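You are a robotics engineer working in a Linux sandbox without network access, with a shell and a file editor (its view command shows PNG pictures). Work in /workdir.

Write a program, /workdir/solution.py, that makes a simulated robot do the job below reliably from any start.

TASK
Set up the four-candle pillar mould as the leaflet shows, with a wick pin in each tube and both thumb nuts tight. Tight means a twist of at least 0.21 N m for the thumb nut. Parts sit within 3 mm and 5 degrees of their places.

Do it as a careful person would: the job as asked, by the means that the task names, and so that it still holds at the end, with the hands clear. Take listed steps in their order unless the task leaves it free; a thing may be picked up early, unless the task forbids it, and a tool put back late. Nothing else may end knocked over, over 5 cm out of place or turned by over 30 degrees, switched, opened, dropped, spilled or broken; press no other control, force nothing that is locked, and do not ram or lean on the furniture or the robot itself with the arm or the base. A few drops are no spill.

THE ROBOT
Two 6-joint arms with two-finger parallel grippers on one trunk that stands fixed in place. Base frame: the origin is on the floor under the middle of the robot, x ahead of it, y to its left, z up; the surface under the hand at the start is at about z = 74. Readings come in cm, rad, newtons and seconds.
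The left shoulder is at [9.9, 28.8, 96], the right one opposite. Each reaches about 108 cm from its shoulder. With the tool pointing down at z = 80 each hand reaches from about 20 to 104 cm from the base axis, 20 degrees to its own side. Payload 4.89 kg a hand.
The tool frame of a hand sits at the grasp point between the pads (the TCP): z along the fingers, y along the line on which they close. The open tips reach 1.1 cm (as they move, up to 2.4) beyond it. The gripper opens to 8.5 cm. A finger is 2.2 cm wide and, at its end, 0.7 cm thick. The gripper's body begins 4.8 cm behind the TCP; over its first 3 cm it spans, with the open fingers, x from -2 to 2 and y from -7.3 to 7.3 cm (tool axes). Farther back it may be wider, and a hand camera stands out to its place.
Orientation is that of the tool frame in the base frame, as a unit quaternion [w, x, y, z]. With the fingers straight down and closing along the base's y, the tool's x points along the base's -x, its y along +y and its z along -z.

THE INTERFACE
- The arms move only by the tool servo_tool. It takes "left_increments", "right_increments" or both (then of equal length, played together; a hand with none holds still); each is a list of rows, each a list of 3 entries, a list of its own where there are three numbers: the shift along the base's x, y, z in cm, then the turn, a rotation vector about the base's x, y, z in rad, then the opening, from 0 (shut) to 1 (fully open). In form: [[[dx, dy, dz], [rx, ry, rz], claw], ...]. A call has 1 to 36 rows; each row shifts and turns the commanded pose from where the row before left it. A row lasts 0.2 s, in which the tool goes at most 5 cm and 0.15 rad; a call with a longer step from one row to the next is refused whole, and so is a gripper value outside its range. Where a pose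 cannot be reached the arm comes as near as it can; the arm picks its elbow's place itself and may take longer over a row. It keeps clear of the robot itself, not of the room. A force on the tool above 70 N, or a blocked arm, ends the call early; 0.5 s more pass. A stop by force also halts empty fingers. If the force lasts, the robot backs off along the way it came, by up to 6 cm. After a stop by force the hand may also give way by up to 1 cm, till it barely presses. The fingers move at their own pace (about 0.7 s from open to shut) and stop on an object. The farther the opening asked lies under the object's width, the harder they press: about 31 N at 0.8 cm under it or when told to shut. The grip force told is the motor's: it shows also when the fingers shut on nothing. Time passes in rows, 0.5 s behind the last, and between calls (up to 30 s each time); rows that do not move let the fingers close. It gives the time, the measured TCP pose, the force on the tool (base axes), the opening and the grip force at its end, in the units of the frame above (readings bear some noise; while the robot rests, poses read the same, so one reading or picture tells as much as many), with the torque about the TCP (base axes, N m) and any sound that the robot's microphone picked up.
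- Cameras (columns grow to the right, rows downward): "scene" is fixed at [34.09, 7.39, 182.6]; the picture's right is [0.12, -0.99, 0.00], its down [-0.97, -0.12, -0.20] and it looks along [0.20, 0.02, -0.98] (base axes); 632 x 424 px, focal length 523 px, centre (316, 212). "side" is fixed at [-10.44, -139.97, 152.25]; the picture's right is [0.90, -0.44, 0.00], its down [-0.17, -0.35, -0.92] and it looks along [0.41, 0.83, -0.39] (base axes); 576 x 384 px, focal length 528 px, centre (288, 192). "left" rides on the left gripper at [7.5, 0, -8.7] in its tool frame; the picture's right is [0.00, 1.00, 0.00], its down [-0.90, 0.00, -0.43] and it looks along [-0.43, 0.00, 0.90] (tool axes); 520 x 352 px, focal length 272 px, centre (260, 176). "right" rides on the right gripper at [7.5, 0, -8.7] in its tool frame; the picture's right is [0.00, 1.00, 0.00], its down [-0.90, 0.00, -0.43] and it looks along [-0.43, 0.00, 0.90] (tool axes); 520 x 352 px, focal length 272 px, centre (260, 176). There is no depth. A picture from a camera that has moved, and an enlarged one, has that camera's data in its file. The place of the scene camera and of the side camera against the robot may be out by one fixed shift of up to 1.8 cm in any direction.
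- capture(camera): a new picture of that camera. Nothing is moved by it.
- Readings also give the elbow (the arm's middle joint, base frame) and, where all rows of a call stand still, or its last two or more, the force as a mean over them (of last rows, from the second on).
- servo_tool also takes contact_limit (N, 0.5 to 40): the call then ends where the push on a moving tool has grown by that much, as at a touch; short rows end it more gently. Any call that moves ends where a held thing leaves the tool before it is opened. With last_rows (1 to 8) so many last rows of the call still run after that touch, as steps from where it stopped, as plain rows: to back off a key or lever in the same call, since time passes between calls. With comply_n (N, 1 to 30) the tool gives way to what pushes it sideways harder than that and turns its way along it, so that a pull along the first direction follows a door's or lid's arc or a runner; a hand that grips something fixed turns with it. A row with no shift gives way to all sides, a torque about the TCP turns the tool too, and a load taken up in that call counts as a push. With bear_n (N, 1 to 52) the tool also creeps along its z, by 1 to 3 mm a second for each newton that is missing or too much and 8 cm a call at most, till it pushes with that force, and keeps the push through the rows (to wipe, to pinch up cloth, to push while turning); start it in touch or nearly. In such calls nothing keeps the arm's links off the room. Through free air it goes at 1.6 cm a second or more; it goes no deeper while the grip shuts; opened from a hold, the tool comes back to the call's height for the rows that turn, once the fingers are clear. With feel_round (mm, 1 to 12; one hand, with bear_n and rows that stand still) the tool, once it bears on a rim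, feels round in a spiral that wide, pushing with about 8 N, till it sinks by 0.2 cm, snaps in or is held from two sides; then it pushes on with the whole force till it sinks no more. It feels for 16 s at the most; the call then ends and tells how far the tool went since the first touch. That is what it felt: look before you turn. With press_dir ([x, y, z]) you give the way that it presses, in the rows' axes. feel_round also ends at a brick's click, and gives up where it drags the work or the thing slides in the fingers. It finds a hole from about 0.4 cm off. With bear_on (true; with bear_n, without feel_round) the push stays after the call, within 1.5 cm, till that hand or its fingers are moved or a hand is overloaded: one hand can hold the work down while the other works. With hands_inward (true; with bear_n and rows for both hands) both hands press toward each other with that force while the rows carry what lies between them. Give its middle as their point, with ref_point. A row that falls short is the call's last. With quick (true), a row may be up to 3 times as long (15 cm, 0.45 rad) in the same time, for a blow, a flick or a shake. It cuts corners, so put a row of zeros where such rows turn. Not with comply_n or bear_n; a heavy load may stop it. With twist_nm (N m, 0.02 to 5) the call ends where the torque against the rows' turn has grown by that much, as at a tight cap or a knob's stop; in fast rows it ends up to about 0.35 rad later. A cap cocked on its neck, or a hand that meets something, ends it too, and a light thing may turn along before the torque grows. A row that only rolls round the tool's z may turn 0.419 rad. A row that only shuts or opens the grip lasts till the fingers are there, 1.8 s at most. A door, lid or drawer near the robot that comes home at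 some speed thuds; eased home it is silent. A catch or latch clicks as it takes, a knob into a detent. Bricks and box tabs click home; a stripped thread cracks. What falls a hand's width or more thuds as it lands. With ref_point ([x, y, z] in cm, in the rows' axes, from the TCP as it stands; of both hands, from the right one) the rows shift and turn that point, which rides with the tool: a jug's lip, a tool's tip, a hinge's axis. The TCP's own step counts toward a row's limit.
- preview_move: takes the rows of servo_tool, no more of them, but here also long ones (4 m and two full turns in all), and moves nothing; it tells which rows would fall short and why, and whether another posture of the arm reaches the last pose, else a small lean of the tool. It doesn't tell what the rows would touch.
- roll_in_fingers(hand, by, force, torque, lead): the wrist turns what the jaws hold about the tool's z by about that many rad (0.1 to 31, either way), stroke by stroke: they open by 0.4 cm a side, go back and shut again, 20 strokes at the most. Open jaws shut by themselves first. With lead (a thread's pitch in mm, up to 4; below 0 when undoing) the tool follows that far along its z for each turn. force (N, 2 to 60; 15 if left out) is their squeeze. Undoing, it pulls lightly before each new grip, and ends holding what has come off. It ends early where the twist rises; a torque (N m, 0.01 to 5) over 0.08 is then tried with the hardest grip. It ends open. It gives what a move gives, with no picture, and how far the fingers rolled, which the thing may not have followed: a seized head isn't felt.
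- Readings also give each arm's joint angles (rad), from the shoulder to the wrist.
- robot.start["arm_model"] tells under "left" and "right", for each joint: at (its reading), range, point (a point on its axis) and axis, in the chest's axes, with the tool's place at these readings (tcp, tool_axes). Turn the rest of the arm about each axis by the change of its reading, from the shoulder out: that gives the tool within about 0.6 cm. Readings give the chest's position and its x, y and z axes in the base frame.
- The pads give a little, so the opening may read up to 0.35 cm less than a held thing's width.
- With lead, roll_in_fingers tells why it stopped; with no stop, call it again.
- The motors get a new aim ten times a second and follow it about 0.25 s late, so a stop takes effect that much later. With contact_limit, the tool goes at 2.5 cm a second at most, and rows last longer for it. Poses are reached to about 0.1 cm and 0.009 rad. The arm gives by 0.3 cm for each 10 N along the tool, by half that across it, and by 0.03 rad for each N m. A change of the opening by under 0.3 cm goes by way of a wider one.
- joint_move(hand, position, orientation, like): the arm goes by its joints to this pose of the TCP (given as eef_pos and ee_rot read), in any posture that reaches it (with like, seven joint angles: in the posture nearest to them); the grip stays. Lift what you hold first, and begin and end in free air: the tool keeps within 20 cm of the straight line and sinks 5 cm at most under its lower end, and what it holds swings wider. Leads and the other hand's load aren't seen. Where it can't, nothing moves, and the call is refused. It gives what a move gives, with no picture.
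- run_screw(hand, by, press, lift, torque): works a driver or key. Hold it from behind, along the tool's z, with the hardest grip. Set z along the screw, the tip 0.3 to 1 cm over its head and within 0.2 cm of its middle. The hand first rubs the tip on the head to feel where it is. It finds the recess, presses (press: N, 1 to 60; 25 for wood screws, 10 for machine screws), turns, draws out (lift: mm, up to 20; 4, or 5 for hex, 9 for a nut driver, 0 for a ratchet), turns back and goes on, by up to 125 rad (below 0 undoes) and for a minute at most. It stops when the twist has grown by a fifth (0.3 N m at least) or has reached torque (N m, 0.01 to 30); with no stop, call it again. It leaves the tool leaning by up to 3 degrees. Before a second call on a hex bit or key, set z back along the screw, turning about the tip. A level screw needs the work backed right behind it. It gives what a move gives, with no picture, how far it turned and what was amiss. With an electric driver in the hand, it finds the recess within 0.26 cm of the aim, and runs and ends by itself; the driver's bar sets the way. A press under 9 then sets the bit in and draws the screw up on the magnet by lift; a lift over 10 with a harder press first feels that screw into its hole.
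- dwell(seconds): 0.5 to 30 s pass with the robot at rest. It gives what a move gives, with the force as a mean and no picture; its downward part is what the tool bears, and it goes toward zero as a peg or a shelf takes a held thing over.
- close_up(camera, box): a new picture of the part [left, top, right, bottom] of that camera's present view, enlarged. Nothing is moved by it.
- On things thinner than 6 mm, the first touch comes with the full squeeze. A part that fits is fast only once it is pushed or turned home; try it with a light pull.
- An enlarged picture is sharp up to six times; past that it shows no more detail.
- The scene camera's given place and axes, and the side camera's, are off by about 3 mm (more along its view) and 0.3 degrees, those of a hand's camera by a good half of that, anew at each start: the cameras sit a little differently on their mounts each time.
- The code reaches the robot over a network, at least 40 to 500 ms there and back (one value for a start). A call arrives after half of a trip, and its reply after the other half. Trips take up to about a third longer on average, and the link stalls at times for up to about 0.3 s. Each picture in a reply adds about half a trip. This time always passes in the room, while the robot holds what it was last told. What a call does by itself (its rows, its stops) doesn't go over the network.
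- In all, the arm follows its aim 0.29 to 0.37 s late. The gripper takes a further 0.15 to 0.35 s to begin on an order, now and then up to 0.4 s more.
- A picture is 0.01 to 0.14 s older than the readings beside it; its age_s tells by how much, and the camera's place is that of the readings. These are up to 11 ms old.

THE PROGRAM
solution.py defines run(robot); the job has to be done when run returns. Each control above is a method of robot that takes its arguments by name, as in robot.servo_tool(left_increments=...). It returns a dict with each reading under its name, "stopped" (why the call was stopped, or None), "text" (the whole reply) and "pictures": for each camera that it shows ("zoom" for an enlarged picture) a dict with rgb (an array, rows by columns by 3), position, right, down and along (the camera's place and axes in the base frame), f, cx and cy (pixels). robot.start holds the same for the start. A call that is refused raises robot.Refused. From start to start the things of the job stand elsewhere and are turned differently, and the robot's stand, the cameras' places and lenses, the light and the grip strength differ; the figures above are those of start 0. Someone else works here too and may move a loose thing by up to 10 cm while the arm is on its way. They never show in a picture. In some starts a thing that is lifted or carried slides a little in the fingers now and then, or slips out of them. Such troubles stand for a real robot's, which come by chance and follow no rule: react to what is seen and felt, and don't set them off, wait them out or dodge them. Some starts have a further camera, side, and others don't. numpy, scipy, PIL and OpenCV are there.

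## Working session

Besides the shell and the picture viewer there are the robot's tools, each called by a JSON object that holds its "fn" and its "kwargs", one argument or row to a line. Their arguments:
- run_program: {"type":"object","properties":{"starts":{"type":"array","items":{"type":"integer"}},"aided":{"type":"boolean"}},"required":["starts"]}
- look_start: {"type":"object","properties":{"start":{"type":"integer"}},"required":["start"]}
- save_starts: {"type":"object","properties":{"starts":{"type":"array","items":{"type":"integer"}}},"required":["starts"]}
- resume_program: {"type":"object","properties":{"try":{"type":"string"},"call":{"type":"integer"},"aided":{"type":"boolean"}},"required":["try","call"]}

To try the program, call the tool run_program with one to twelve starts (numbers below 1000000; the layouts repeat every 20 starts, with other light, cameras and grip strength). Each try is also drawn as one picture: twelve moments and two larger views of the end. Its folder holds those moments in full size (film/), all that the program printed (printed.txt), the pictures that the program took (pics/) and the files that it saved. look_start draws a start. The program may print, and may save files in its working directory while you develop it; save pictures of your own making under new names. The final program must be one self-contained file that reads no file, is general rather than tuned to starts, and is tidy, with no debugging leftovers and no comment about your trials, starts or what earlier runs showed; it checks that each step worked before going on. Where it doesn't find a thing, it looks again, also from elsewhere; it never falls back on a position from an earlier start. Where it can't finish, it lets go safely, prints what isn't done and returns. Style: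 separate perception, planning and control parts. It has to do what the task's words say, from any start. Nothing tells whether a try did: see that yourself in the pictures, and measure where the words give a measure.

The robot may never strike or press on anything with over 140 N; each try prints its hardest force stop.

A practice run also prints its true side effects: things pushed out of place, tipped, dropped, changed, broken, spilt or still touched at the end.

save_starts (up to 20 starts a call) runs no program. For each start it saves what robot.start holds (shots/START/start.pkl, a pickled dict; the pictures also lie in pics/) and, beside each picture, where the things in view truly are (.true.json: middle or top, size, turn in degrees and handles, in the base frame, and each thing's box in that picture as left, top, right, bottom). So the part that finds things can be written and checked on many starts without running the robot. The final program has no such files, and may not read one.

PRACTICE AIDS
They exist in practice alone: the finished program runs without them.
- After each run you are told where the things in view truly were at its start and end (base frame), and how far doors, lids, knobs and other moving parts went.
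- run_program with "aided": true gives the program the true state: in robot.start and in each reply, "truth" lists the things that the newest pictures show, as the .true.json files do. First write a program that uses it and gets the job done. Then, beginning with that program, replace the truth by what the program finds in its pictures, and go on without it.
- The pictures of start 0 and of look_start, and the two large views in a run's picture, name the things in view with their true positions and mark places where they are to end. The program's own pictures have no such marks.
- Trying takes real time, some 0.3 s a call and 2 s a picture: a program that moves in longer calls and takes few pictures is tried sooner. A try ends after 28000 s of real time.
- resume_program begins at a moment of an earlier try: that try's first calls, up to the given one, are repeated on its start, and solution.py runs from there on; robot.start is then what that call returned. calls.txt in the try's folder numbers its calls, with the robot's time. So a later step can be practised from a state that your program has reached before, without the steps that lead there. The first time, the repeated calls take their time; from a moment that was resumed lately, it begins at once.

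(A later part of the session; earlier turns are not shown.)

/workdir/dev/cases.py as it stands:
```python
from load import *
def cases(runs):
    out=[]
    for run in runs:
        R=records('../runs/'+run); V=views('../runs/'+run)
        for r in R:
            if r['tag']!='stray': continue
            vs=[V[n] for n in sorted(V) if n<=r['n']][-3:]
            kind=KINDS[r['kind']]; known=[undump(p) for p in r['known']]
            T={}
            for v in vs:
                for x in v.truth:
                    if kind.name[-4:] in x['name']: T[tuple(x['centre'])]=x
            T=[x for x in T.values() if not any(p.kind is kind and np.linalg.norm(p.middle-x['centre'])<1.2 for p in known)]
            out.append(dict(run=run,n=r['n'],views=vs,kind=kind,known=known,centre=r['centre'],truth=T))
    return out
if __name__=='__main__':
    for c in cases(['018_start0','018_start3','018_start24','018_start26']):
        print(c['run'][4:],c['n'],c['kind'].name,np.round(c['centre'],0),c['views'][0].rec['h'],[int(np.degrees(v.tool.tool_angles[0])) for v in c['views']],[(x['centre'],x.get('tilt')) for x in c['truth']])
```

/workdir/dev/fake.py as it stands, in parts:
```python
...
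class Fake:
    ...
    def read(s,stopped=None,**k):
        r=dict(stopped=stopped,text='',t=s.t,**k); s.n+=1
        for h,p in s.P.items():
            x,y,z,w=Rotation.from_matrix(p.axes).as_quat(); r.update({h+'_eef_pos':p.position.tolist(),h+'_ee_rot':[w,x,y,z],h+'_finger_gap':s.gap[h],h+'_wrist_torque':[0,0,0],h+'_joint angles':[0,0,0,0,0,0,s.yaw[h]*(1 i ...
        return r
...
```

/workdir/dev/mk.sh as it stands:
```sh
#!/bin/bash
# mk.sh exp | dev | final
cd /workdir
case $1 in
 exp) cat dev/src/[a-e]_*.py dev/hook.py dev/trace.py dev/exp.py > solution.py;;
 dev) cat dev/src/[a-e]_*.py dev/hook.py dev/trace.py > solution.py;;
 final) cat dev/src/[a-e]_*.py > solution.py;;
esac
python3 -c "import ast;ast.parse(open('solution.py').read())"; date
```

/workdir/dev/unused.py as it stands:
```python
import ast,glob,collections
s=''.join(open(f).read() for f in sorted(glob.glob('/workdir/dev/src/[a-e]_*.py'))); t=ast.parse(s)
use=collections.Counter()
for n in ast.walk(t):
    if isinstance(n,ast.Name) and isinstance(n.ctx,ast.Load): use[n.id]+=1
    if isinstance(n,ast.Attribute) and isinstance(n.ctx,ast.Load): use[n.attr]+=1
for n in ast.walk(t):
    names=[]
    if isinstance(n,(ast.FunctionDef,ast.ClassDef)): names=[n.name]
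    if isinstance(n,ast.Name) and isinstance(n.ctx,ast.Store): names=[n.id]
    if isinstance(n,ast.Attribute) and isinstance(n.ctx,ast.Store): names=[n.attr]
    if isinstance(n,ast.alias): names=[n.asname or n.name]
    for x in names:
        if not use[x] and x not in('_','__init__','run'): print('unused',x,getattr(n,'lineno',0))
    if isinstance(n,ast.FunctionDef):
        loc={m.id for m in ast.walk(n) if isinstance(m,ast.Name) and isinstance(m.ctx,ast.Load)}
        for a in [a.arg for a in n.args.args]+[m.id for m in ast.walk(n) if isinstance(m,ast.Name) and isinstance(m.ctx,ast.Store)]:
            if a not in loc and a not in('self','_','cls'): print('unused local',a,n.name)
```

```bash
cd /workdir/dev; sed -i "s/h+'_finger_gap':s.gap\[h\],/h+'_finger_gap':s.gap[h],h+'_grasp_force':30,/" fake.py; grep -c grasp_force fake.py; nproc
(timeout 300 python3 fake.py 0.01 3 7 > /tmp/fake.txt 2>&1 &) ; (timeout 300 python3 surv.py > /tmp/surv.txt 2>&1 &); timeout 200 python3 sp.py 2>&1 | tail -30; cat sp.py
```

```text
1
2
 [-0.8  -0.08  0.05  0.09  0.01  0.01 -0.04 -0.01 -0.02  0.33 -0.23 -0.21  0.04]]
018_start0 546 (array([ 79.661, -18.859,  74.95 ]), array([0.259, 0.966, 0.   ]), 0.6589779980424508) [([79.6, -18.9, 75.0], 90), ([63.1, -41.6, 75.0], 0)] 2.8487346172332764
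[[ 0.52  0.31  0.25  0.27  0.31  0.41  0.41  0.3   0.29  0.23  0.27  0.33  0.35]
 [-0.    0.07  0.24  0.3   0.37  0.33  0.37  0.47  0.3   0.06  0.12  0.1   0.07]]
018_start0 546 None [([63.1, -41.6, 75.0], 0)] 3.236313819885254
018_start0 583 None [([63.1, -41.6, 75.0], 0)] 3.778085470199585
018_start0 590 None [([63.1, -41.6, 75.0], 0)] 3.3444244861602783
018_start0 598 None [([63.1, -41.6, 75.0], 0)] 3.8547024726867676
018_start0 605 None [([63.1, -41.6, 75.0], 0)] 3.914111852645874
018_start0 612 None [([63.1, -41.6, 75.0], 0)] 3.831266403198242
018_start0 619 None [([63.1, -41.6, 75.0], 0)] 2.9715263843536377
018_start0 659 None [([63.1, -41.6, 75.0], 0)] 2.9687957763671875
018_start0 666 None [([76.2, -30.3, 75.0], 180), ([63.1, -41.6, 75.0], 0)] 3.503361940383911
018_start0 666 None [([76.2, -30.3, 75.0], 180), ([63.1, -41.6, 75.0], 0)] 3.3496410846710205
018_start3 414 (array([ 69.929, -22.19 ,  74.95 ]), array([0.5  , 0.866, 0.   ]), 0.7424336227540785) [([70.0, -22.3, 75.0], 90), ([51.7, -49.0, 75.0], 0)] 1.869004487991333
[[ 0.39  0.3   0.23  0.27  0.3   0.44  0.55  0.32  0.28  0.33  0.28  0.3   0.28]
 [-0.04  0.16  0.    0.22  0.38  0.35  0.19  0.15  0.16  0.3   0.22  0.2   0.22]]
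018_start3 414 (array([ 83.109, -13.409,  77.436]), array([0., 0., 1.]), 0.34703029192562124) [([51.7, -49.0, 75.0], 0)] 1.1545860767364502
[[ 0.    0.2   0.    0.    0.    0.    0.    0.    0.    0.    0.    0.    0.12]
 [ 0.22  0.64  0.2   0.15  0.22  0.06  0.06 -0.04 -0.02  0.09  0.15  0.15  0.31]]
018_start3 420 None [([51.7, -49.0, 75.0], 0)] 1.3422222137451172
018_start3 426 None [([51.7, -49.0, 75.0], 0)] 1.2256863117218018
034_start1750 445 (array([51.384, 14.881, 74.95 ]), array([0., 1., 0.]), 0.5785985458684578) [] 1.323357105255127
[[ 0.43  0.35  0.23  0.18  0.21  0.31  0.32  0.46  0.3   0.26  0.24  0.25  0.34]
 [-0.01  0.06  0.24  0.08  0.26  0.29  0.38  0.32  0.4   0.36  0.19  0.09  0.16]]
x 0 (array([62.916, 18.093, 85.978]), array([-0.966,  0.259,  0.   ]), 0.7710533064209745) [] 2.7604141235351562
[[ 0.23  0.45  0.3   0.24  0.23  0.21  0.29  0.33  0.17  0.15  0.2   0.2   0.3 ]
 [ 0.01  0.69 -0.09  0.05  0.07  0.14  0.09 -0.08 -0.01  0.09 -0.04  0.34  0.61]]
lying [np.float64(0.0), np.float64(0.02), np.float64(-0.02), np.float64(-0.02), np.float64(0.02), np.float64(0.04), np.float64(0.08), np.float64(0.05), np.float64(0.05), np.float64(0.02), np.float64(0.05)]
[(np.float64(0.49), 0.5, '025_start44', 363), (np.float64(0.5), 0.39, '025_start72', 503), (np.float64(0.52), 0.5, '028_start1637', 387), (np.float64(0.52), 0.52, '028_start1584', 326), (np.float64(0.54), 0.57, '028_start1412', 319), (np.float64(0.55), 0.61, '025_start72', 518), (np.float64(0.56), 0.57, '028_start1584', 306), (np.float64(0.57), 0.53, '025_start44', 341), (np.float64(0.57), 0.66, '034_start1879', 364), (np.float64(0.58), 0.57, '034_start1566', 326), (np.float64(0.58), 0.66, '025_start105', 332), (np.float64(0.59), 0.32, '025_start46', 333)]
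from cases import *
import os
def bore_darkness(view, spacer):
    end = spacer.at(SPACER.height * ((view.position - spacer.middle) @ spacer.axis > 0))
    bore, face = (np.median(view.sample(view.sharp[..., 1], view.project(end + r * spokes(16) @ spacer.axes.T))) for r in (0.2, 0.7))
    return (face - bore) / (face + 10)
def cand(v,p):
    f=fit_part(v,-100*v.colours['green'],p,outline_edges(v,p),(1,1,0,0,0,0),0.3,least=4)
    return f.score,bore_darkness(v,f)
C=[c for c in cases(['018_start0','018_start3','025_start72','034_start1750']) if c['kind'] is SPACER]
V=views('../runs/034_start1750')
C.append(dict(run='x',n=0,views=[V[612],V[614],V[619]],kind=SPACER,known=V[612].bench.assembly(),centre=np.array([63,16,75.]),truth=[]))
ims=[]
for c in C:
    t=time.time(); p=find_stray(c['views'],SPACER,c['known'],c['centre']); print(c['run'],c['n'],p and (p.middle,p.axis,p.score),[(x['centre'],x.get('tilt')) for x in c['truth']],time.time()-t)
    if not p: continue
    up=Part(p.middle-UP,kind=SPACER); P=[up]+[up.aimed(a,p.middle) for a in spokes(24)[:12]]
    S=np.array([[cand(v,q) for v in c['views']] for q in P]); print(S.mean(1).T.round(2))
    b=P[np.argmax(S.sum((1,2)))]
    for v in c['views']:
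        im=crop(v,p.middle,2.6,220); cc=v.project(p.middle); s=220/(5.2*v.focal/v.depth(p.middle))
        for q in (v.project(b.hulls()[0])-cc)*s+110: cv2.circle(im,(int(q[0]),int(q[1])),1,(0,255,255))
        ims.append(im)
show(ims,6)
print('lying',[round(bore_darkness(V[n],centre_standing(V[n],Part(np.array(P),kind=SPACER))),2) for ns,P in (((439,441,443,445),[51.4,14.9,74]),((499,503,505,507),[49.9,15.9,74]),((567,571,573),[50.1,13.9,74])) for n in ns])
near=[];far=[]
for run in [r for r in sorted(glob.glob('../runs/02[58]*')+glob.glob('../runs/034*')) if os.path.exists(r+'/rec.pkl')]:
    for n,v in views(run).items():
        if not hasattr(v,'bench') or v.held or '1750' in run and n>430: continue
        if v.label in('pick','look_closely','<listcomp>','survey') and n>25:
          for t in v.bench.loose_of(SPACER):
            if flat_distance(t.position,v.tool.position)<3:
                m=match_outline(v,v.colours['dark'],v.open_view,t,5)
                if m.score>.3: c=centre_standing(v,m); near.append((round(bore_darkness(v,c),2),round(c.score,2),run[8:],n))
print(sorted(near)[:12])
```

```bash
cd /workdir/dev; cat src/e_job.py
```

```text
class Job:
    """The steps of the leaflet, each of them checked."""

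    def __init__(self, robot):
        self.robot = robot
        self.arms = {side: Arm(robot, side) for side in ("right", "left")}
        self.shoulders = {side: arm.shoulder for side, arm in self.arms.items()}
        self.arm = self.arms["right"]
        self.bench = None
        self.focus = None
        self.tight = False

    # ---- taking turns and looking round -----------------------------------------------------

    def other(self, side):
        return self.arms["left" if side == "right" else "right"]

    def park(self, arm):
        pose = parking_pose(arm.shoulder, self.bench.base)
        if arm.pose.axis[2] > -0.45:
            arm.move(arm.pose.drawn_back(10), stride=2.0)
        if np.linalg.norm(arm.pose.position - pose.position) > 3:
            arm.travel(pose, FULL_GAP)

    def use(self, side):
        """Gives the work to this hand, with the other one out of the way."""
        self.park(self.other(side))
        self.arm = self.arms[side]

    def use_hand_for(self, poses, spare):
        """Changes hands if the one at work has too little reach to spare and the other has more."""
        self.use(max(self.arms, key=lambda side: 0.1 * (side == self.arm.side) + min(
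            [spare] + [spare_reach(self.shoulders[side], pose) for pose in poses])))

    def look_from(self, pose):
        arm = self.arm
        pose = pose.at_height(max(pose.position[2], aloft(pose, arm.held).position[2]))
        if self.bench:
            pose = off_the_wall(pose, self.bench.base)
        with suppress(OutOfReach):
            arm.travel(within_reach(arm.shoulder, pose, 1.2), None if arm.held else FULL_GAP)
        return arm.look()

    def first_look(self):
        """Finds the base with a hand's camera: before anything has moved, in the picture at hand."""
        views = (self.look_from(viewpoint(np.array([x, y, TABLE]), 47, 0, 0.1, 0.25))
                 for x, y in ((66, -10), (76, -25), (58, -20), (76, -5)))
        at_hand = [] if self.bench else [View(self.robot.start["pictures"]["right"], self.arm.gap)]
        for base in map(sight_base, chain(at_hand, views)):
            if base.score > 0.7:
                return base
        raise Impasse("the base is nowhere to be seen")

    def survey(self):
        """Both cameras look at the base from several sides, to learn their mounts, and at the parts."""
        self.bench = bench = Bench(self.first_look())
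        of_base, of_table = {}, {}
        for side, outward in (("right", -1), ("left", 1)):
            self.use(side)
            centre = bench.base.at(BASE_TOP - TABLE)
            aside = centre + [-8, 33 * outward, 0]
            of_table[side] = [self.look_from(viewpoint(aside, 47, 0, 0.1, 0.25))]
            of_base[side] = [self.look_from(viewpoint(centre + [-2, 5 * outward, 0], 46, 0, 0.1, 0.2))]
            of_base[side] += [self.look_from(viewpoint(centre, distance, yaw * outward, tilt))
                              for yaw, tilt, distance in ((1.4, 0.15, 36), (0, 0, 28), (-1.4, 0.15, 36))]
        mounts, bench.base = calibrate(of_base, bench.base)
        for side, mount in mounts.items():
            self.arms[side].mount = mount
            for view in of_table[side] + of_base[side]:
                view.remount(mount)
            if np.median([centre_plate(view, bench.base, 0.2).score for view in of_base[side]]) < 0.6:
                raise Setback("the views of the base don't agree")
            for view in of_table[side] + of_base[side][:2]:
                bench.take_in(view)
        self.focus = bench.base.position

    def look_at_base(self):
        """Looks at the base from above, and seeks it anew if it isn't where it was."""
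        bench = self.bench
        for distance, yaw in ((38, 0), (48, 0.8), (48, -0.8)):
            view = self.look_from(viewpoint(bench.base.position, distance, yaw, 0, 0.22))
            if bench.seek_base(view, self.arm.held):
                return view
        raise Impasse("the base is nowhere to be seen")

    def check_base(self, view):
        """Tells whether the base is where it was; if not, it is found again."""
        unmoved = self.bench.follow_base(view, self.arm.held)
        if not unmoved:
            self.look_at_base()
        return unmoved

    def take_stock(self, view, kind):
        """Notes the standing parts in a view, and makes sure of any that seems to have fallen home."""
        self.bench.take_in(view)
        if kind is not NUT:
            for place in self.bench.seem_filled(view, kind):
                self.inspect(kind, place)

    def look_round(self, spot, kind, closer=False):
        """Looks at a spot from three sides for a part of this kind, standing or fallen."""
        bench, views = self.bench, []
        target = np.r_[spot[:2], max(spot[2], TABLE + 1.5)]
        poses = [viewpoint(target, 32, yaw, -0.2) for yaw in (0, 2.0, -2.0)]
        self.use_hand_for(poses, 1)
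        for pose in poses:
            views.append(self.look_from(pose))
            self.take_stock(views[-1], kind)
            if not bench.lacks(kind):
                return
        while kind is not TROUGH and bench.lacks(kind):
            part = find_stray(views, kind, bench.assembly() + bench.loose, target)
            if part is None:
                return
            if not closer and np.linalg.norm(part.middle - target) > 8:
                return self.look_round(part.middle, kind, closer=True)
            bench.loose.append(part)

    def search(self, kind):
        """Looks for the missing parts of a kind: where something went wrong, then all over the table."""
        bench = self.bench
        self.take_stock(self.look_at_base(), kind)
        spots = [np.r_[self.focus[:2], TABLE]]
        for grid in SEARCH_GRIDS:
            spots += sorted((bench.base.position + [x, y, 0] for x, y in product(*grid)),
                            key=lambda spot: flat_distance(spot, self.focus))
        for spot in spots:
            if not bench.lacks(kind):
                return
            self.look_round(spot, kind)
        if bench.lacks(kind):
            raise Impasse(f"a {kind.name} is nowhere to be found")

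    # ---- taking a part and setting it aside -------------------------------------------------

    def take(self, grasp):
        """Goes down round a part, ready to stop at a touch, and shuts the fingers on it."""
        arm, kind = self.arm, grasp.part.kind
        arm.travel(aloft(grasp.pose), grasp.gap)
        if arm.feel_to(grasp.pose.shifted(0.1 * UP)):
            if arm.pose.position[2] > grasp.pose.position[2] + 0.35:
                self.bench.bumps.append(tip_points(arm.pose, grasp.gap))
                raise Setback(f"the fingers met something on their way to the {kind.name}")
            arm.move(arm.pose.shifted(0.2 * UP))
        else:
            arm.settle(grasp.pose, 0.15)
        arm.set_jaws(0)
        if not arm.grips(kind) or arm.gap > grasp.width + 0.4:
            arm.set_jaws(grasp.gap)
            raise Setback(f"the fingers missed the {kind.name}")
        if kind is SPACER and arm.gap > SPACER.height - 0.04:
            lying = grasp.part.aimed(arm.pose.axes[:, 1], grasp.part.middle)
            self.bench.note(replace(lying, stray=True))
            arm.set_jaws(grasp.gap)
            raise Setback(f"the fingers had the {kind.name} by its ends")
        arm.held = in_fingers(grasp.part, arm.pose)
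        self.bench.bumps.clear()

    def look_closely(self, grasp):
        """A standing part as it is seen from straight above or, failing that, from aslant."""
        bench, part = self.bench, grasp.part
        self.arm.travel(aloft(grasp.pose), FULL_GAP)
        aslant = (self.look_from(viewpoint(part.position, 32, yaw, -0.2)) for yaw in (0, 1.0, -1.0))
        for view in chain([self.arm.look()], aslant):
            seen = [other for other in bench.take_in(view)
                    if other.kind is part.kind and flat_distance(other.middle, part.middle) < 1.8]
            if seen:
                return seen[0]
            if part not in bench.loose:
                break
        bench.forget(part)
        raise Setback(f"the {part.kind.name} isn't where it was")

    def pick(self, grasp):
        """Takes a standing part, after a close look at it."""
        arm, bench, kind = self.arm, self.bench, grasp.part.kind
        part = grasp.part if grasp.part.stray else self.look_closely(grasp)
        bench.forget(part)
        self.take(plan_grasp(part, bench.obstacles()))
        if kind in SEEN_IN_HAND:
            arm.held_as_seen = locate_held(arm.look(), arm.held)
            if arm.held_as_seen.score < 0.25:
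                arm.release()
                raise Setback(f"the {kind.name} sits wrongly in the fingers")

    def draw_out(self, height):
        """Lifts the held part, but lets it go if it is stuck."""
        arm, name = self.arm, self.arm.held.kind.name
        if arm.feel_to(arm.pose.shifted(height * UP), force=12):
            arm.release()
            raise Setback(f"the {name} is stuck")

    def hand_over(self):
        """Passes the held part to the other hand, which takes it from its top."""
        giver, taker, kind = self.arm, self.other(self.arm.side), self.arm.held.kind
        giving, taking = plan_handover(giver.held, giver.shoulder, self.bench.base)
        giver.travel(giving)
        taker.travel(taking.drawn_back(8), FULL_GAP)
        if taker.feel_to(taking):
            raise Setback("the hands touched each other")
        taker.settle(taking, 0.15)
        taker.set_jaws(0)
        if not taker.grips(kind):
            taker.set_jaws(FULL_GAP)
            raise Setback(f"the other hand missed the {kind.name}")
        taker.held, giver.held, self.arm = in_fingers(giver.load, taker.pose), None, taker
        giver.set_jaws(FULL_GAP)
        self.park(giver)

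    def lower_to_table(self):
        """Lowers the held part at a free spot till it touches. Gives how much too early that was."""
        arm = self.arm
        arm.rise()
        poses = plan_set_down(arm.held, arm.gap, self.bench, self.shoulders, arm.side, arm.pose.position)
        pose = next(filter(arm.can_reach, poses[:30]), None)
        if pose is None:
            raise Impasse(f"there is no room to set the {arm.held.kind.name} down")
        arm.travel(aloft(pose, arm.held))
        if not arm.feel_to(pose.shifted(0.8 * UP)):
            arm.feel_to(pose.shifted(-0.8 * UP), 0.15, 3)
        return arm.pose.position[2] - pose.position[2]

    def set_down(self):
        """Leaves the held part in the open, as upright as the grip allows.

        An early touch may be an unseen thing; if it comes at a second spot too, the part hangs low.
        """
        arm = self.arm
        if self.lower_to_table() > 1.5:
            self.bench.bumps.append(arm.load.surface())
            self.bench.take_in(self.look_from(aloft(arm.pose, arm.held)))
            self.lower_to_table()
        self.focus = arm.load.middle
        arm.release()
        self.bench.take_in(self.look_from(viewpoint(np.r_[self.focus[:2], TABLE], 32)))

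    def move_aside(self, part):
        """Takes a part as it stands or lies and sets it down in the open."""
        bench = self.bench
        grasp = plan_grasp(part, bench.obstacles(part))
        rooms = {side: room_to_take(shoulder, grasp, bench.base)
                 for side, shoulder in self.shoulders.items()}
        if part.stands_on_table and not grasp.cramped and max(rooms.values()) > 0:
            self.use(max(rooms, key=rooms.get))
            self.pick(grasp)
            return self.set_down()
        options = plan_rescues(part, bench, self.shoulders)
        bench.forget(part)
        if not options:
            raise Setback(f"the fingers can't get at the {part.kind.name}")
        side, grasp = options[0]
        blocker = in_the_way(grasp, bench)
        if blocker and blocker.stands_on_table:
            return self.move_aside(blocker)
        self.rescue(side, [grasp for hand, grasp in options if hand == side and grasp.room > -0.3])
        return self.set_down()

    def rescue(self, side, grasps):
        """Takes a part by the first of these grasps that the arm reaches, and lifts it clear."""
        self.use(side)
        self.arm.travel(aloft(Pose.of_tool(self.arm.pose.position)))
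        grasp = next((grasp for grasp in grasps[:30] if self.arm.can_reach(grasp.pose)), None)
        if grasp is None:
            raise Setback("the fingers can't get at a part")
        self.take(grasp)
        self.draw_out(2.5)
        if upside_down(self.arm.held):
            self.hand_over()

    # ---- putting a part home ----------------------------------------------------------------

    def check_hold(self, view):
        """Takes note if the part has slid in the fingers. A pin is so long that any slant counts."""
        arm = self.arm
        if arm.held.kind not in SEEN_IN_HAND:
            return
        before, seen = arm.held_as_seen, follow_held(view, arm.held_as_seen)
        if seen.score > 0.4 and seen.kind is PIN:
            arm.held = arm.held_as_seen = seen
        elif seen.score > 0.4 and np.linalg.norm(seen.middle - before.middle) > 0.3:
            arm.held, arm.held_as_seen = arm.held.relative_to(before).carried_by(seen), seen

    def lower(self, pose_at):
        """Lowers the held part from just over its place. Tells whether it went home."""
        arm, kind = self.arm, self.arm.held.kind
        end = pose_at(kind.seat - 0.3)
        end = end.at_height(max(end.position[2], PIN_TOP - PALM + 0.7))
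        legs = [(pose_at(kind.entry - 0.7), 0.15), (end.shifted(UP), 0.3), (end, 0.15)]
        touched = any(arm.feel_to(goal, stride, 3) for goal, stride in legs
                      if goal.position[2] < arm.pose.position[2] - 0.1)
        if kind is NUT:
            return touched and self.start_thread()
        if not touched or self.press_home(end):
            return True
        if kind.places is SOCKETS:
            return False
        arm.feel_round()
        return self.press_home(end)

    def press_home(self, end):
        """Pushes on a part that has entered, not slid off aside, but rubs. Tells whether it is home."""
        arm, kind = self.arm, self.arm.held.kind
        if flat_distance(arm.pose.position, end.position) > 0.8:
            return False
        if kind.seat + 0.3 < arm.load.position[2] < kind.entry - kind.lead_in:
            arm.feel_to(arm.pose.at_height(end.position[2]), 0.12, 12)
        return arm.load.position[2] < kind.seat + 0.4

    def start_thread(self):
        """Turns the held nut onto its stud. Tells whether a light pull then finds it fast."""
        arm = self.arm
        if arm.load.position[2] > NUT.entry - 0.3:
            arm.feel_round()
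        arm.spin(3.0)
        return arm.feel_to(arm.pose.shifted(0.5 * UP), 0.1, 3)

    def insert(self, place):
        """Brings the held part to its place, starting over where it catches."""
        arm, bench, kind = self.arm, self.bench, self.arm.held.kind
        yaw = setting_yaw(kind, seated(kind, place, bench.base), bench.base, arm.pose.tool_angles[0])
        for nudge in ((0, 0), (0, 0), (0.12, 0.08), (-0.12, -0.08)):
            def pose_at(z):
                target = seated(kind, place, bench.base).at_height(z).shifted(np.r_[nudge, 0])
                return plan_setting(arm.held, target, yaw)

            arm.carry(beside(pose_at(kind.entry), bench.base, arm.pose.position), bench)
            view = arm.look()
            self.check_hold(view)
            self.check_base(view)
            arm.travel(aloft(pose_at(kind.entry), arm.held))
            if not arm.feel_to(pose_at(kind.entry + 0.7)):
                if not self.check_base(arm.look()):
                    continue
                arm.settle(pose_at(kind.entry + 0.6), 0.15 if kind is SEAL else 0.07,
                           0.005 if kind is TROUGH else 0.015)
                if self.lower(pose_at):
                    return
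            self.draw_out(max(kind.entry - arm.load.position[2], 0) + 0.7)
        raise Setback(f"the {kind.name} won't go home")

    def inspect(self, kind, place):
        """Looks at a place from above. Tells whether a part of this kind is home there."""
        bench = self.bench
        for yaw in (0, 0.9):
            view = self.look_from(aloft(Pose.of_tool(seated(kind, place, bench.base).position, yaw)))
            if self.check_base(view) and sits_home(view, seated(kind, place, bench.base)):
                bench.home.add((kind, place))
                bench.take_in(view)
                return True
        return False

    def fit(self, move):
        kind = move.grasp.part.kind
        self.use(move.side)
        self.pick(move.grasp)
        self.insert(move.place)
        if kind is NUT:
            self.arm.held = None
            self.arm.roll(25, SNUG)
            self.bench.home.add((kind, move.place))
        else:
            self.arm.release()
            if not self.inspect(kind, move.place):
                raise Setback(f"the {kind.name} isn't seen at its place")

    def advance(self, kind):
        """Makes the next move toward having all parts of a kind home."""
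        bench = self.bench
        self.use(self.arm.side)
        if self.arm.held:
            return self.set_down()
        if bench.lacks(kind):
            self.search(kind)
        if not bench.open_places(kind):
            return None
        strays = [part for part in bench.loose_of(kind) if part.stray]
        if strays and not strays[0].stands_on_table:
            return self.move_aside(strays[0])
        move = choose_move(bench, strays[:1] or bench.loose_of(kind), self.shoulders, self.arm.side)
        blocker = in_the_way(move.grasp, bench)
        if blocker or move.grasp.cramped or move.spare < 0:
            return self.move_aside(blocker or move.grasp.part)
        return self.fit(move)

    # ---- tightening -------------------------------------------------------------------------

    def reach_for_nut(self, place):
        """Sets the open fingers round a nut that is on its thread."""
        def pose():
            return Pose.of_tool(seated(NUT, place, self.bench.base).at(0.6 + tip_reach(NUT.width)))

        self.use_hand_for([aloft(pose())], 1)
        self.check_base(self.look_from(aloft(pose())))
        self.arm.travel(aloft(pose()), NUT.width + 1.6)
        if self.arm.feel_to(pose()):
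            raise Setback("the fingers met something on their way to a thumb nut")
        self.arm.settle(pose(), 0.07)

    def finds_tight(self, place):
        """Tells whether a nut is tight, and turns it on if it isn't."""
        self.reach_for_nut(place)
        twist = self.arm.grip_nut()
        tight = self.arm.bears_twist(twist - 0.02)
        if not tight:
            self.arm.roll(16, twist)
        return tight

    def tighten(self):
        """Tightens the nuts by turns: one that is run down alone tips the trough over the outer tube."""
        first, second = sorted(STUDS, key=lambda place: flat_distance(
            seated(NUT, place, self.bench.base).position, self.arm.pose.position))
        self.reach_for_nut(first)
        if self.arm.roll(16, SNUG) > 1:
            self.arm.roll(-2.5, MOST_TWIST)
        in_a_row = 0
        for place in (second, first) * 5:
            in_a_row = in_a_row + 1 if self.finds_tight(place) else 0
            if in_a_row == 3:
                break
        else:
            raise Setback("the thumb nuts don't stay tight")
        for kind, place in ((NUT, second), (NUT, first), (TROUGH, 0.0)):
            if not self.inspect(kind, place):
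                raise Setback(f"the {kind.name} isn't seen at its seat")
        self.tight = True

    # ---- the whole job ----------------------------------------------------------------------

    def persist(self, step, done, tries):
        """Repeats a step till its aim is reached, starting afresh after each setback."""
        for _ in range(tries):
            if done():
                return
            try:
                step()
            except (Setback, self.robot.Refused) as setback:
                print(f"Trying again: {setback}.")
                self.focus = self.arm.pose.position
        if not done():
            raise Impasse("too many steps went wrong")

    def work(self):
        self.persist(self.survey, lambda: self.focus is not None, 3)
        for kind in LEAFLET_ORDER:
            self.persist(lambda: self.advance(kind), lambda: not self.bench.open_places(kind),
                         len(kind.places) + 14)
        self.persist(self.tighten, lambda: self.tight, 3)

    def leave(self):
        """Sets down what is still in the hand, and draws both hands back."""
        for step in (lambda: self.use(self.arm.side), lambda: self.arm.held and self.set_down(),
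                     lambda: self.park(self.arm)):
            try:
                step()
            except (Setback, Impasse, self.robot.Refused) as trouble:
                print(f"While leaving off: {trouble}.")

    def not_done(self):
        counts = {kind: len(self.bench.open_places(kind) if self.bench else kind.places)
                  for kind in LEAFLET_ORDER}
        return ([f"{count} x {kind.name}" for kind, count in counts.items() if count]
                + ([] if self.tight else ["tightening the thumb nuts"]))


def run(robot):
    job = Job(robot)
    try:
        job.work()
        print(f"Done: all parts are home, and both thumb nuts bear at least {TIGHT} N m.")
    except Impasse as impasse:
        print(f"Stopping: {impasse}. Not done: {', '.join(job.not_done())}.")
    if job.bench:
        job.leave()
```

```bash
sleep 45; cat /tmp/fake.txt; echo ----; cat /tmp/surv.txt; pgrep -fa python
```

```text
Trying again: the wick pin slipped out of the fingers.
   set down wick pin slant 87 [ -0. -22.   0.] h -0.1
   set down wick pin slant 87 [-30.  -7.  -0.] h -0.1
   set down wick pin slant 12 [ -0. -53.   0.] h -0.1
Trying again: the tube slipped out of the fingers.
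Trying again: the spacer sleeve slipped out of the fingers.
Done: all parts are home, and both thumb nuts bear at least 0.26 N m.
== layout 3 home 17 calls 392 t 1016 real 19
Trying again: the wick pin slipped out of the fingers.
Trying again: the wick pin slipped out of the fingers.
   set down wick pin slant 87 [-90. -30.   0.] h -0.1
   set down wick pin slant 12 [120.  60.   0.] h -0.1
Trying again: the wick pin slipped out of the fingers.
   set down wick pin slant 12 [90. 60. -0.] h -0.1
Done: all parts are home, and both thumb nuts bear at least 0.26 N m.
== layout 7 home 17 calls 392 t 1025 real 22
----
024_start33 [0.97 0.97] [4, 4, 4, 1, 2, 2] []
024_start35 [0.97 0.97] [4, 4, 4, 1, 2, 2] []
024_start37 [0.96 0.96] [4, 4, 4, 1, 2, 2] []
024_start49 [0.96 0.97] [4, 4, 4, 1, 2, 2] []
025_start105 [0.97 0.97] [4, 4, 4, 1, 2, 2] []
025_start38 [0.97 0.97] [4, 4, 4, 1, 2, 2] []
025_start39 [0.97 0.97] [4, 4, 4, 1, 2, 2] []
025_start40 [0.97 0.97] [4, 4, 4, 1, 2, 2] []
025_start43 [0.97 0.97] [4, 4, 4, 1, 2, 2] []
025_start44 [0.96 0.96] [4, 4, 4, 1, 2, 2] []
025_start46 [0.97 0.97] [4, 4, 4, 1, 2, 2] []
025_start72 [0.97 0.97] [4, 4, 4, 1, 2, 2] []
026_start105 [0.97 0.97] [4, 4, 4, 1, 2, 2] []
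026_start35 [0.97 0.97] [4, 4, 4, 1, 2, 2] []
026_start43 [0.97 0.97] [4, 4, 4, 1, 2, 2] []
026_start49 [0.97 0.97] [4, 4, 4, 1, 2, 2] []
028_start1412 [0.96 0.96] [4, 4, 4, 1, 2, 2] []
028_start1501 [0.97 0.98] [4, 4, 4, 1, 2, 2] []

028_start1545 [0.97 0.96] [4, 4, 4, 1, 2, 2] []

028_start1584 [0.97 0.97] [4, 4, 4, 1, 2, 2] []
028_start1613 [0.97 0.96] [4, 4, 4, 1, 2, 2] []
028_start1637 [0.97 0.97] [4, 4, 4, 1, 2, 2] []
410
('shots/0', 5, [('miss', 'tube', array([244.,  67.]), 39)])
('shots/10', 3, [('FALSE', 'seal', array([68.8, 25.9]), 0.46, 1.25)])
('shots/16', 2, [('FALSE', 'wick pin', array([67.3, 19.5]), 0.96, 0.63), ('FALSE', 'seal', array([74. , 18.5]), 0.96, 0.65)])
('shots/3', 4, [('FALSE', 'pouring trough', array([80.3,  0.9]), 0.57, 5.01)])
('shots/5000', 4, [('miss', 'tube', array([283.,  73.]), 41)])
('shots/5008', 1, [('FALSE', 'spacer sleeve', array([ 64.4, -48.4]), 0.69, 0.65)])
('shots/5013', 6, [('FALSE', 'pouring trough', array([ 79. , -15.5]), 0.66, 5.56)])
('shots/5019', 3, [('FALSE', 'seal', array([83.3, 28. ]), 0.89, 0.64)])
('shots/5029', 8, [('miss', 'tube', array([259.,  49.]), 30), ('FALSE', 'pouring trough', array([84.6, -0.6]), 0.74, 5.34)])
('shots/5030', 4, [('FALSE', 'wick pin', array([59.8, 25.3]), 0.96, 0.61)])
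('shots/5031', 2, [('FALSE', 'wick pin', array([62.6,  6. ]), 0.94, 0.64), ('FALSE', 'wick pin', array([72.2, 10.9]), 0.94, 0.82), ('FALSE', 'spacer sleeve', array([ 93.9, -25.4]), 0.57, 0.62)])
('shots/5032', 1, [('FALSE', 'pouring trough', array([90.1, -5. ]), 0.49, 0.94), ('FALSE', 'tube', array([ 88.7, -36.6]), 0.6, 0.64)])
('shots/5038', 4, [('FALSE', 'wick pin', array([63.6, 34.5]), 0.84, 0.76), ('FALSE', 'seal', array([51.1, 23.3]), 0.96, 0.69), ('FALSE', 'seal', array([63.1, 21.7]), 0.83, 0.71), ('FALSE', 'seal', array([84.7, -1. ]), 0.53, 0.63)])
('shots/5048', 3, [('FALSE', 'spacer sleeve', array([ 79. , -61.3]), 0.4, 0.71)])
('shots/5054', 2, [('FALSE', 'seal', array([71.7, 17.7]), 0.7, 0.64)])
('shots/5055', 2, [('miss', 'tube', array([245.,  53.]), 39)])
('shots/5071', 5, [('FALSE', 'spacer sleeve', array([62. , -7.2]), 0.5, 0.74)])
('shots/5076', 2, [('FALSE', 'tube', array([57.2,  6.9]), 0.37, 3.89)])
('shots/5077', 5, [('miss', 'tube', array([264.,  66.]), 40)])
('shots/5084', 2, [('FALSE', 'pouring trough', array([88.3, -9. ]), 0.66, 5.36)])
('shots/5085', 3, [('FALSE', 'seal', array([89. , 30.3]), 0.36, 1.72)])
('shots/5092', 5, [('FALSE', 'tube', array([ 60.5, -15.6]), 0.35, 3.31)])
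('shots/5093', 4, [('FALSE', 'tube', array([87. , -8.7]), 0.39, 0.86)])
('shots/5096', 5, [('FALSE', 'wick pin', array([62.4, 26. ]), 0.96, 0.74), ('FALSE', 'seal', array([85.1, 30.6]), 1.0, 0.63)])
('shots/5098', 4, [('FALSE', 'tube', array([ 83.1, -14.9]), 0.67, 0.72)])
('shots/6', 5, [('FALSE', 'pouring trough', array([80.4, -3.9]), 0.51, 5.36)])
('shots/7', 6, [('FALSE', 'pouring trough', array([82.5, -9.3]), 0.6, 0.61), ('FALSE', 'tube', array([ 87.9, -30.1]), 0.51, 0.81)])
```

```bash
cd /workdir/dev; cat surv.py; python3 unused.py; awk 'length>105' src/*.py; ./mk.sh final; rm -rf src_035; cp -r src src_035; cp ../solution.py final_035.py; grep -n "open(\|pickle\|truth\|imwrite" ../solution.py; wc -l ../solution.py
```

```text
exec(open("load.py").read())
import os
from multiprocessing import Pool
cv2.setNumThreads(1)
def judge(parts,T):
    bad=[]
    for p in parts:
        d=[flat_distance(p.position,x['centre']) for x in T if p.kind.name[-4:] in x['name']]
        if min(d+[9])>(.6 if p.kind is not NUT else 99): bad.append((p.kind.name,p.position[:2].round(1),round(p.score,2),round(min(d+[9]),2)))
    return bad
def one(run):
    S=[v for v in views(run).values() if v.label in('survey','<listcomp>')]
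    if len(S)<10: return ''
    A={s:[v for v in S if v.rec['h']==s] for s in('right','left')}
    m,b=calibrate({s:A[s][1:5] for s in A},S[0].bench.base); B=Bench(b); sc=[]
    for s in A:
        for v in A[s]: v.remount(m[s])
        sc.append(np.median([centre_plate(v,b,.2).score for v in A[s][1:5]]))
        for v in A[s][:3]: B.take_in(v)
    return f"{run[8:]} {np.round(sc,2)} {[len(B.loose_of(k)) for k in LEAFLET_ORDER]} {judge(B.loose,truth(run))}"
def shot(d):
    V=[]
    for s in('right','left'):
        f=f'{d}/pics/000_{s}'; p=json.load(open(f+'.json')); p['rgb']=np.array(Image.open(f+'.png').convert('RGB')); V.append(View(p,8.5))
    T=truth('start'+d.split('/')[-1]); base=sight_base(V[0]); out=[];n=0
    for v in V:
        B=Bench(base); seen=B.take_in(v); out+=[('FALSE',)+b for b in judge(seen,T)]
        us=v.open_view_past(base.hulls())
        for x in T:
            k=[k for k in ROUND_KINDS if k.name[-4:] in x['name']]
            if not k: continue
            p=Part(np.r_[x['centre'][:2],TABLE],kind=k[0])
            if flat_distance(p.position,v.position)>14 or v.sample(us,v.project(np.vstack(p.hulls()))).min()<.9: continue
            n+=1
            if not any(q.kind is p.kind and flat_distance(q.position,p.position)<.7 for q in seen): out.append(('miss',p.kind.name,v.project(p.position).round(),round(v.depth(p.position))))
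    return d[9:],n,out
if __name__=='__main__':
    P=Pool(2)
    print(*P.map(one,[r for r in sorted(glob.glob('../runs/02[4-9]*')) if os.path.exists(r+'/rec.pkl')]),sep='\n')
    R=P.map(shot,sorted(glob.glob('/workdir/shots/*'))); print(sum(r[1] for r in R)); print(*[r for r in R if r[2]],sep='\n')
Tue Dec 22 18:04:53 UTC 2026
2095 ../solution.py
```

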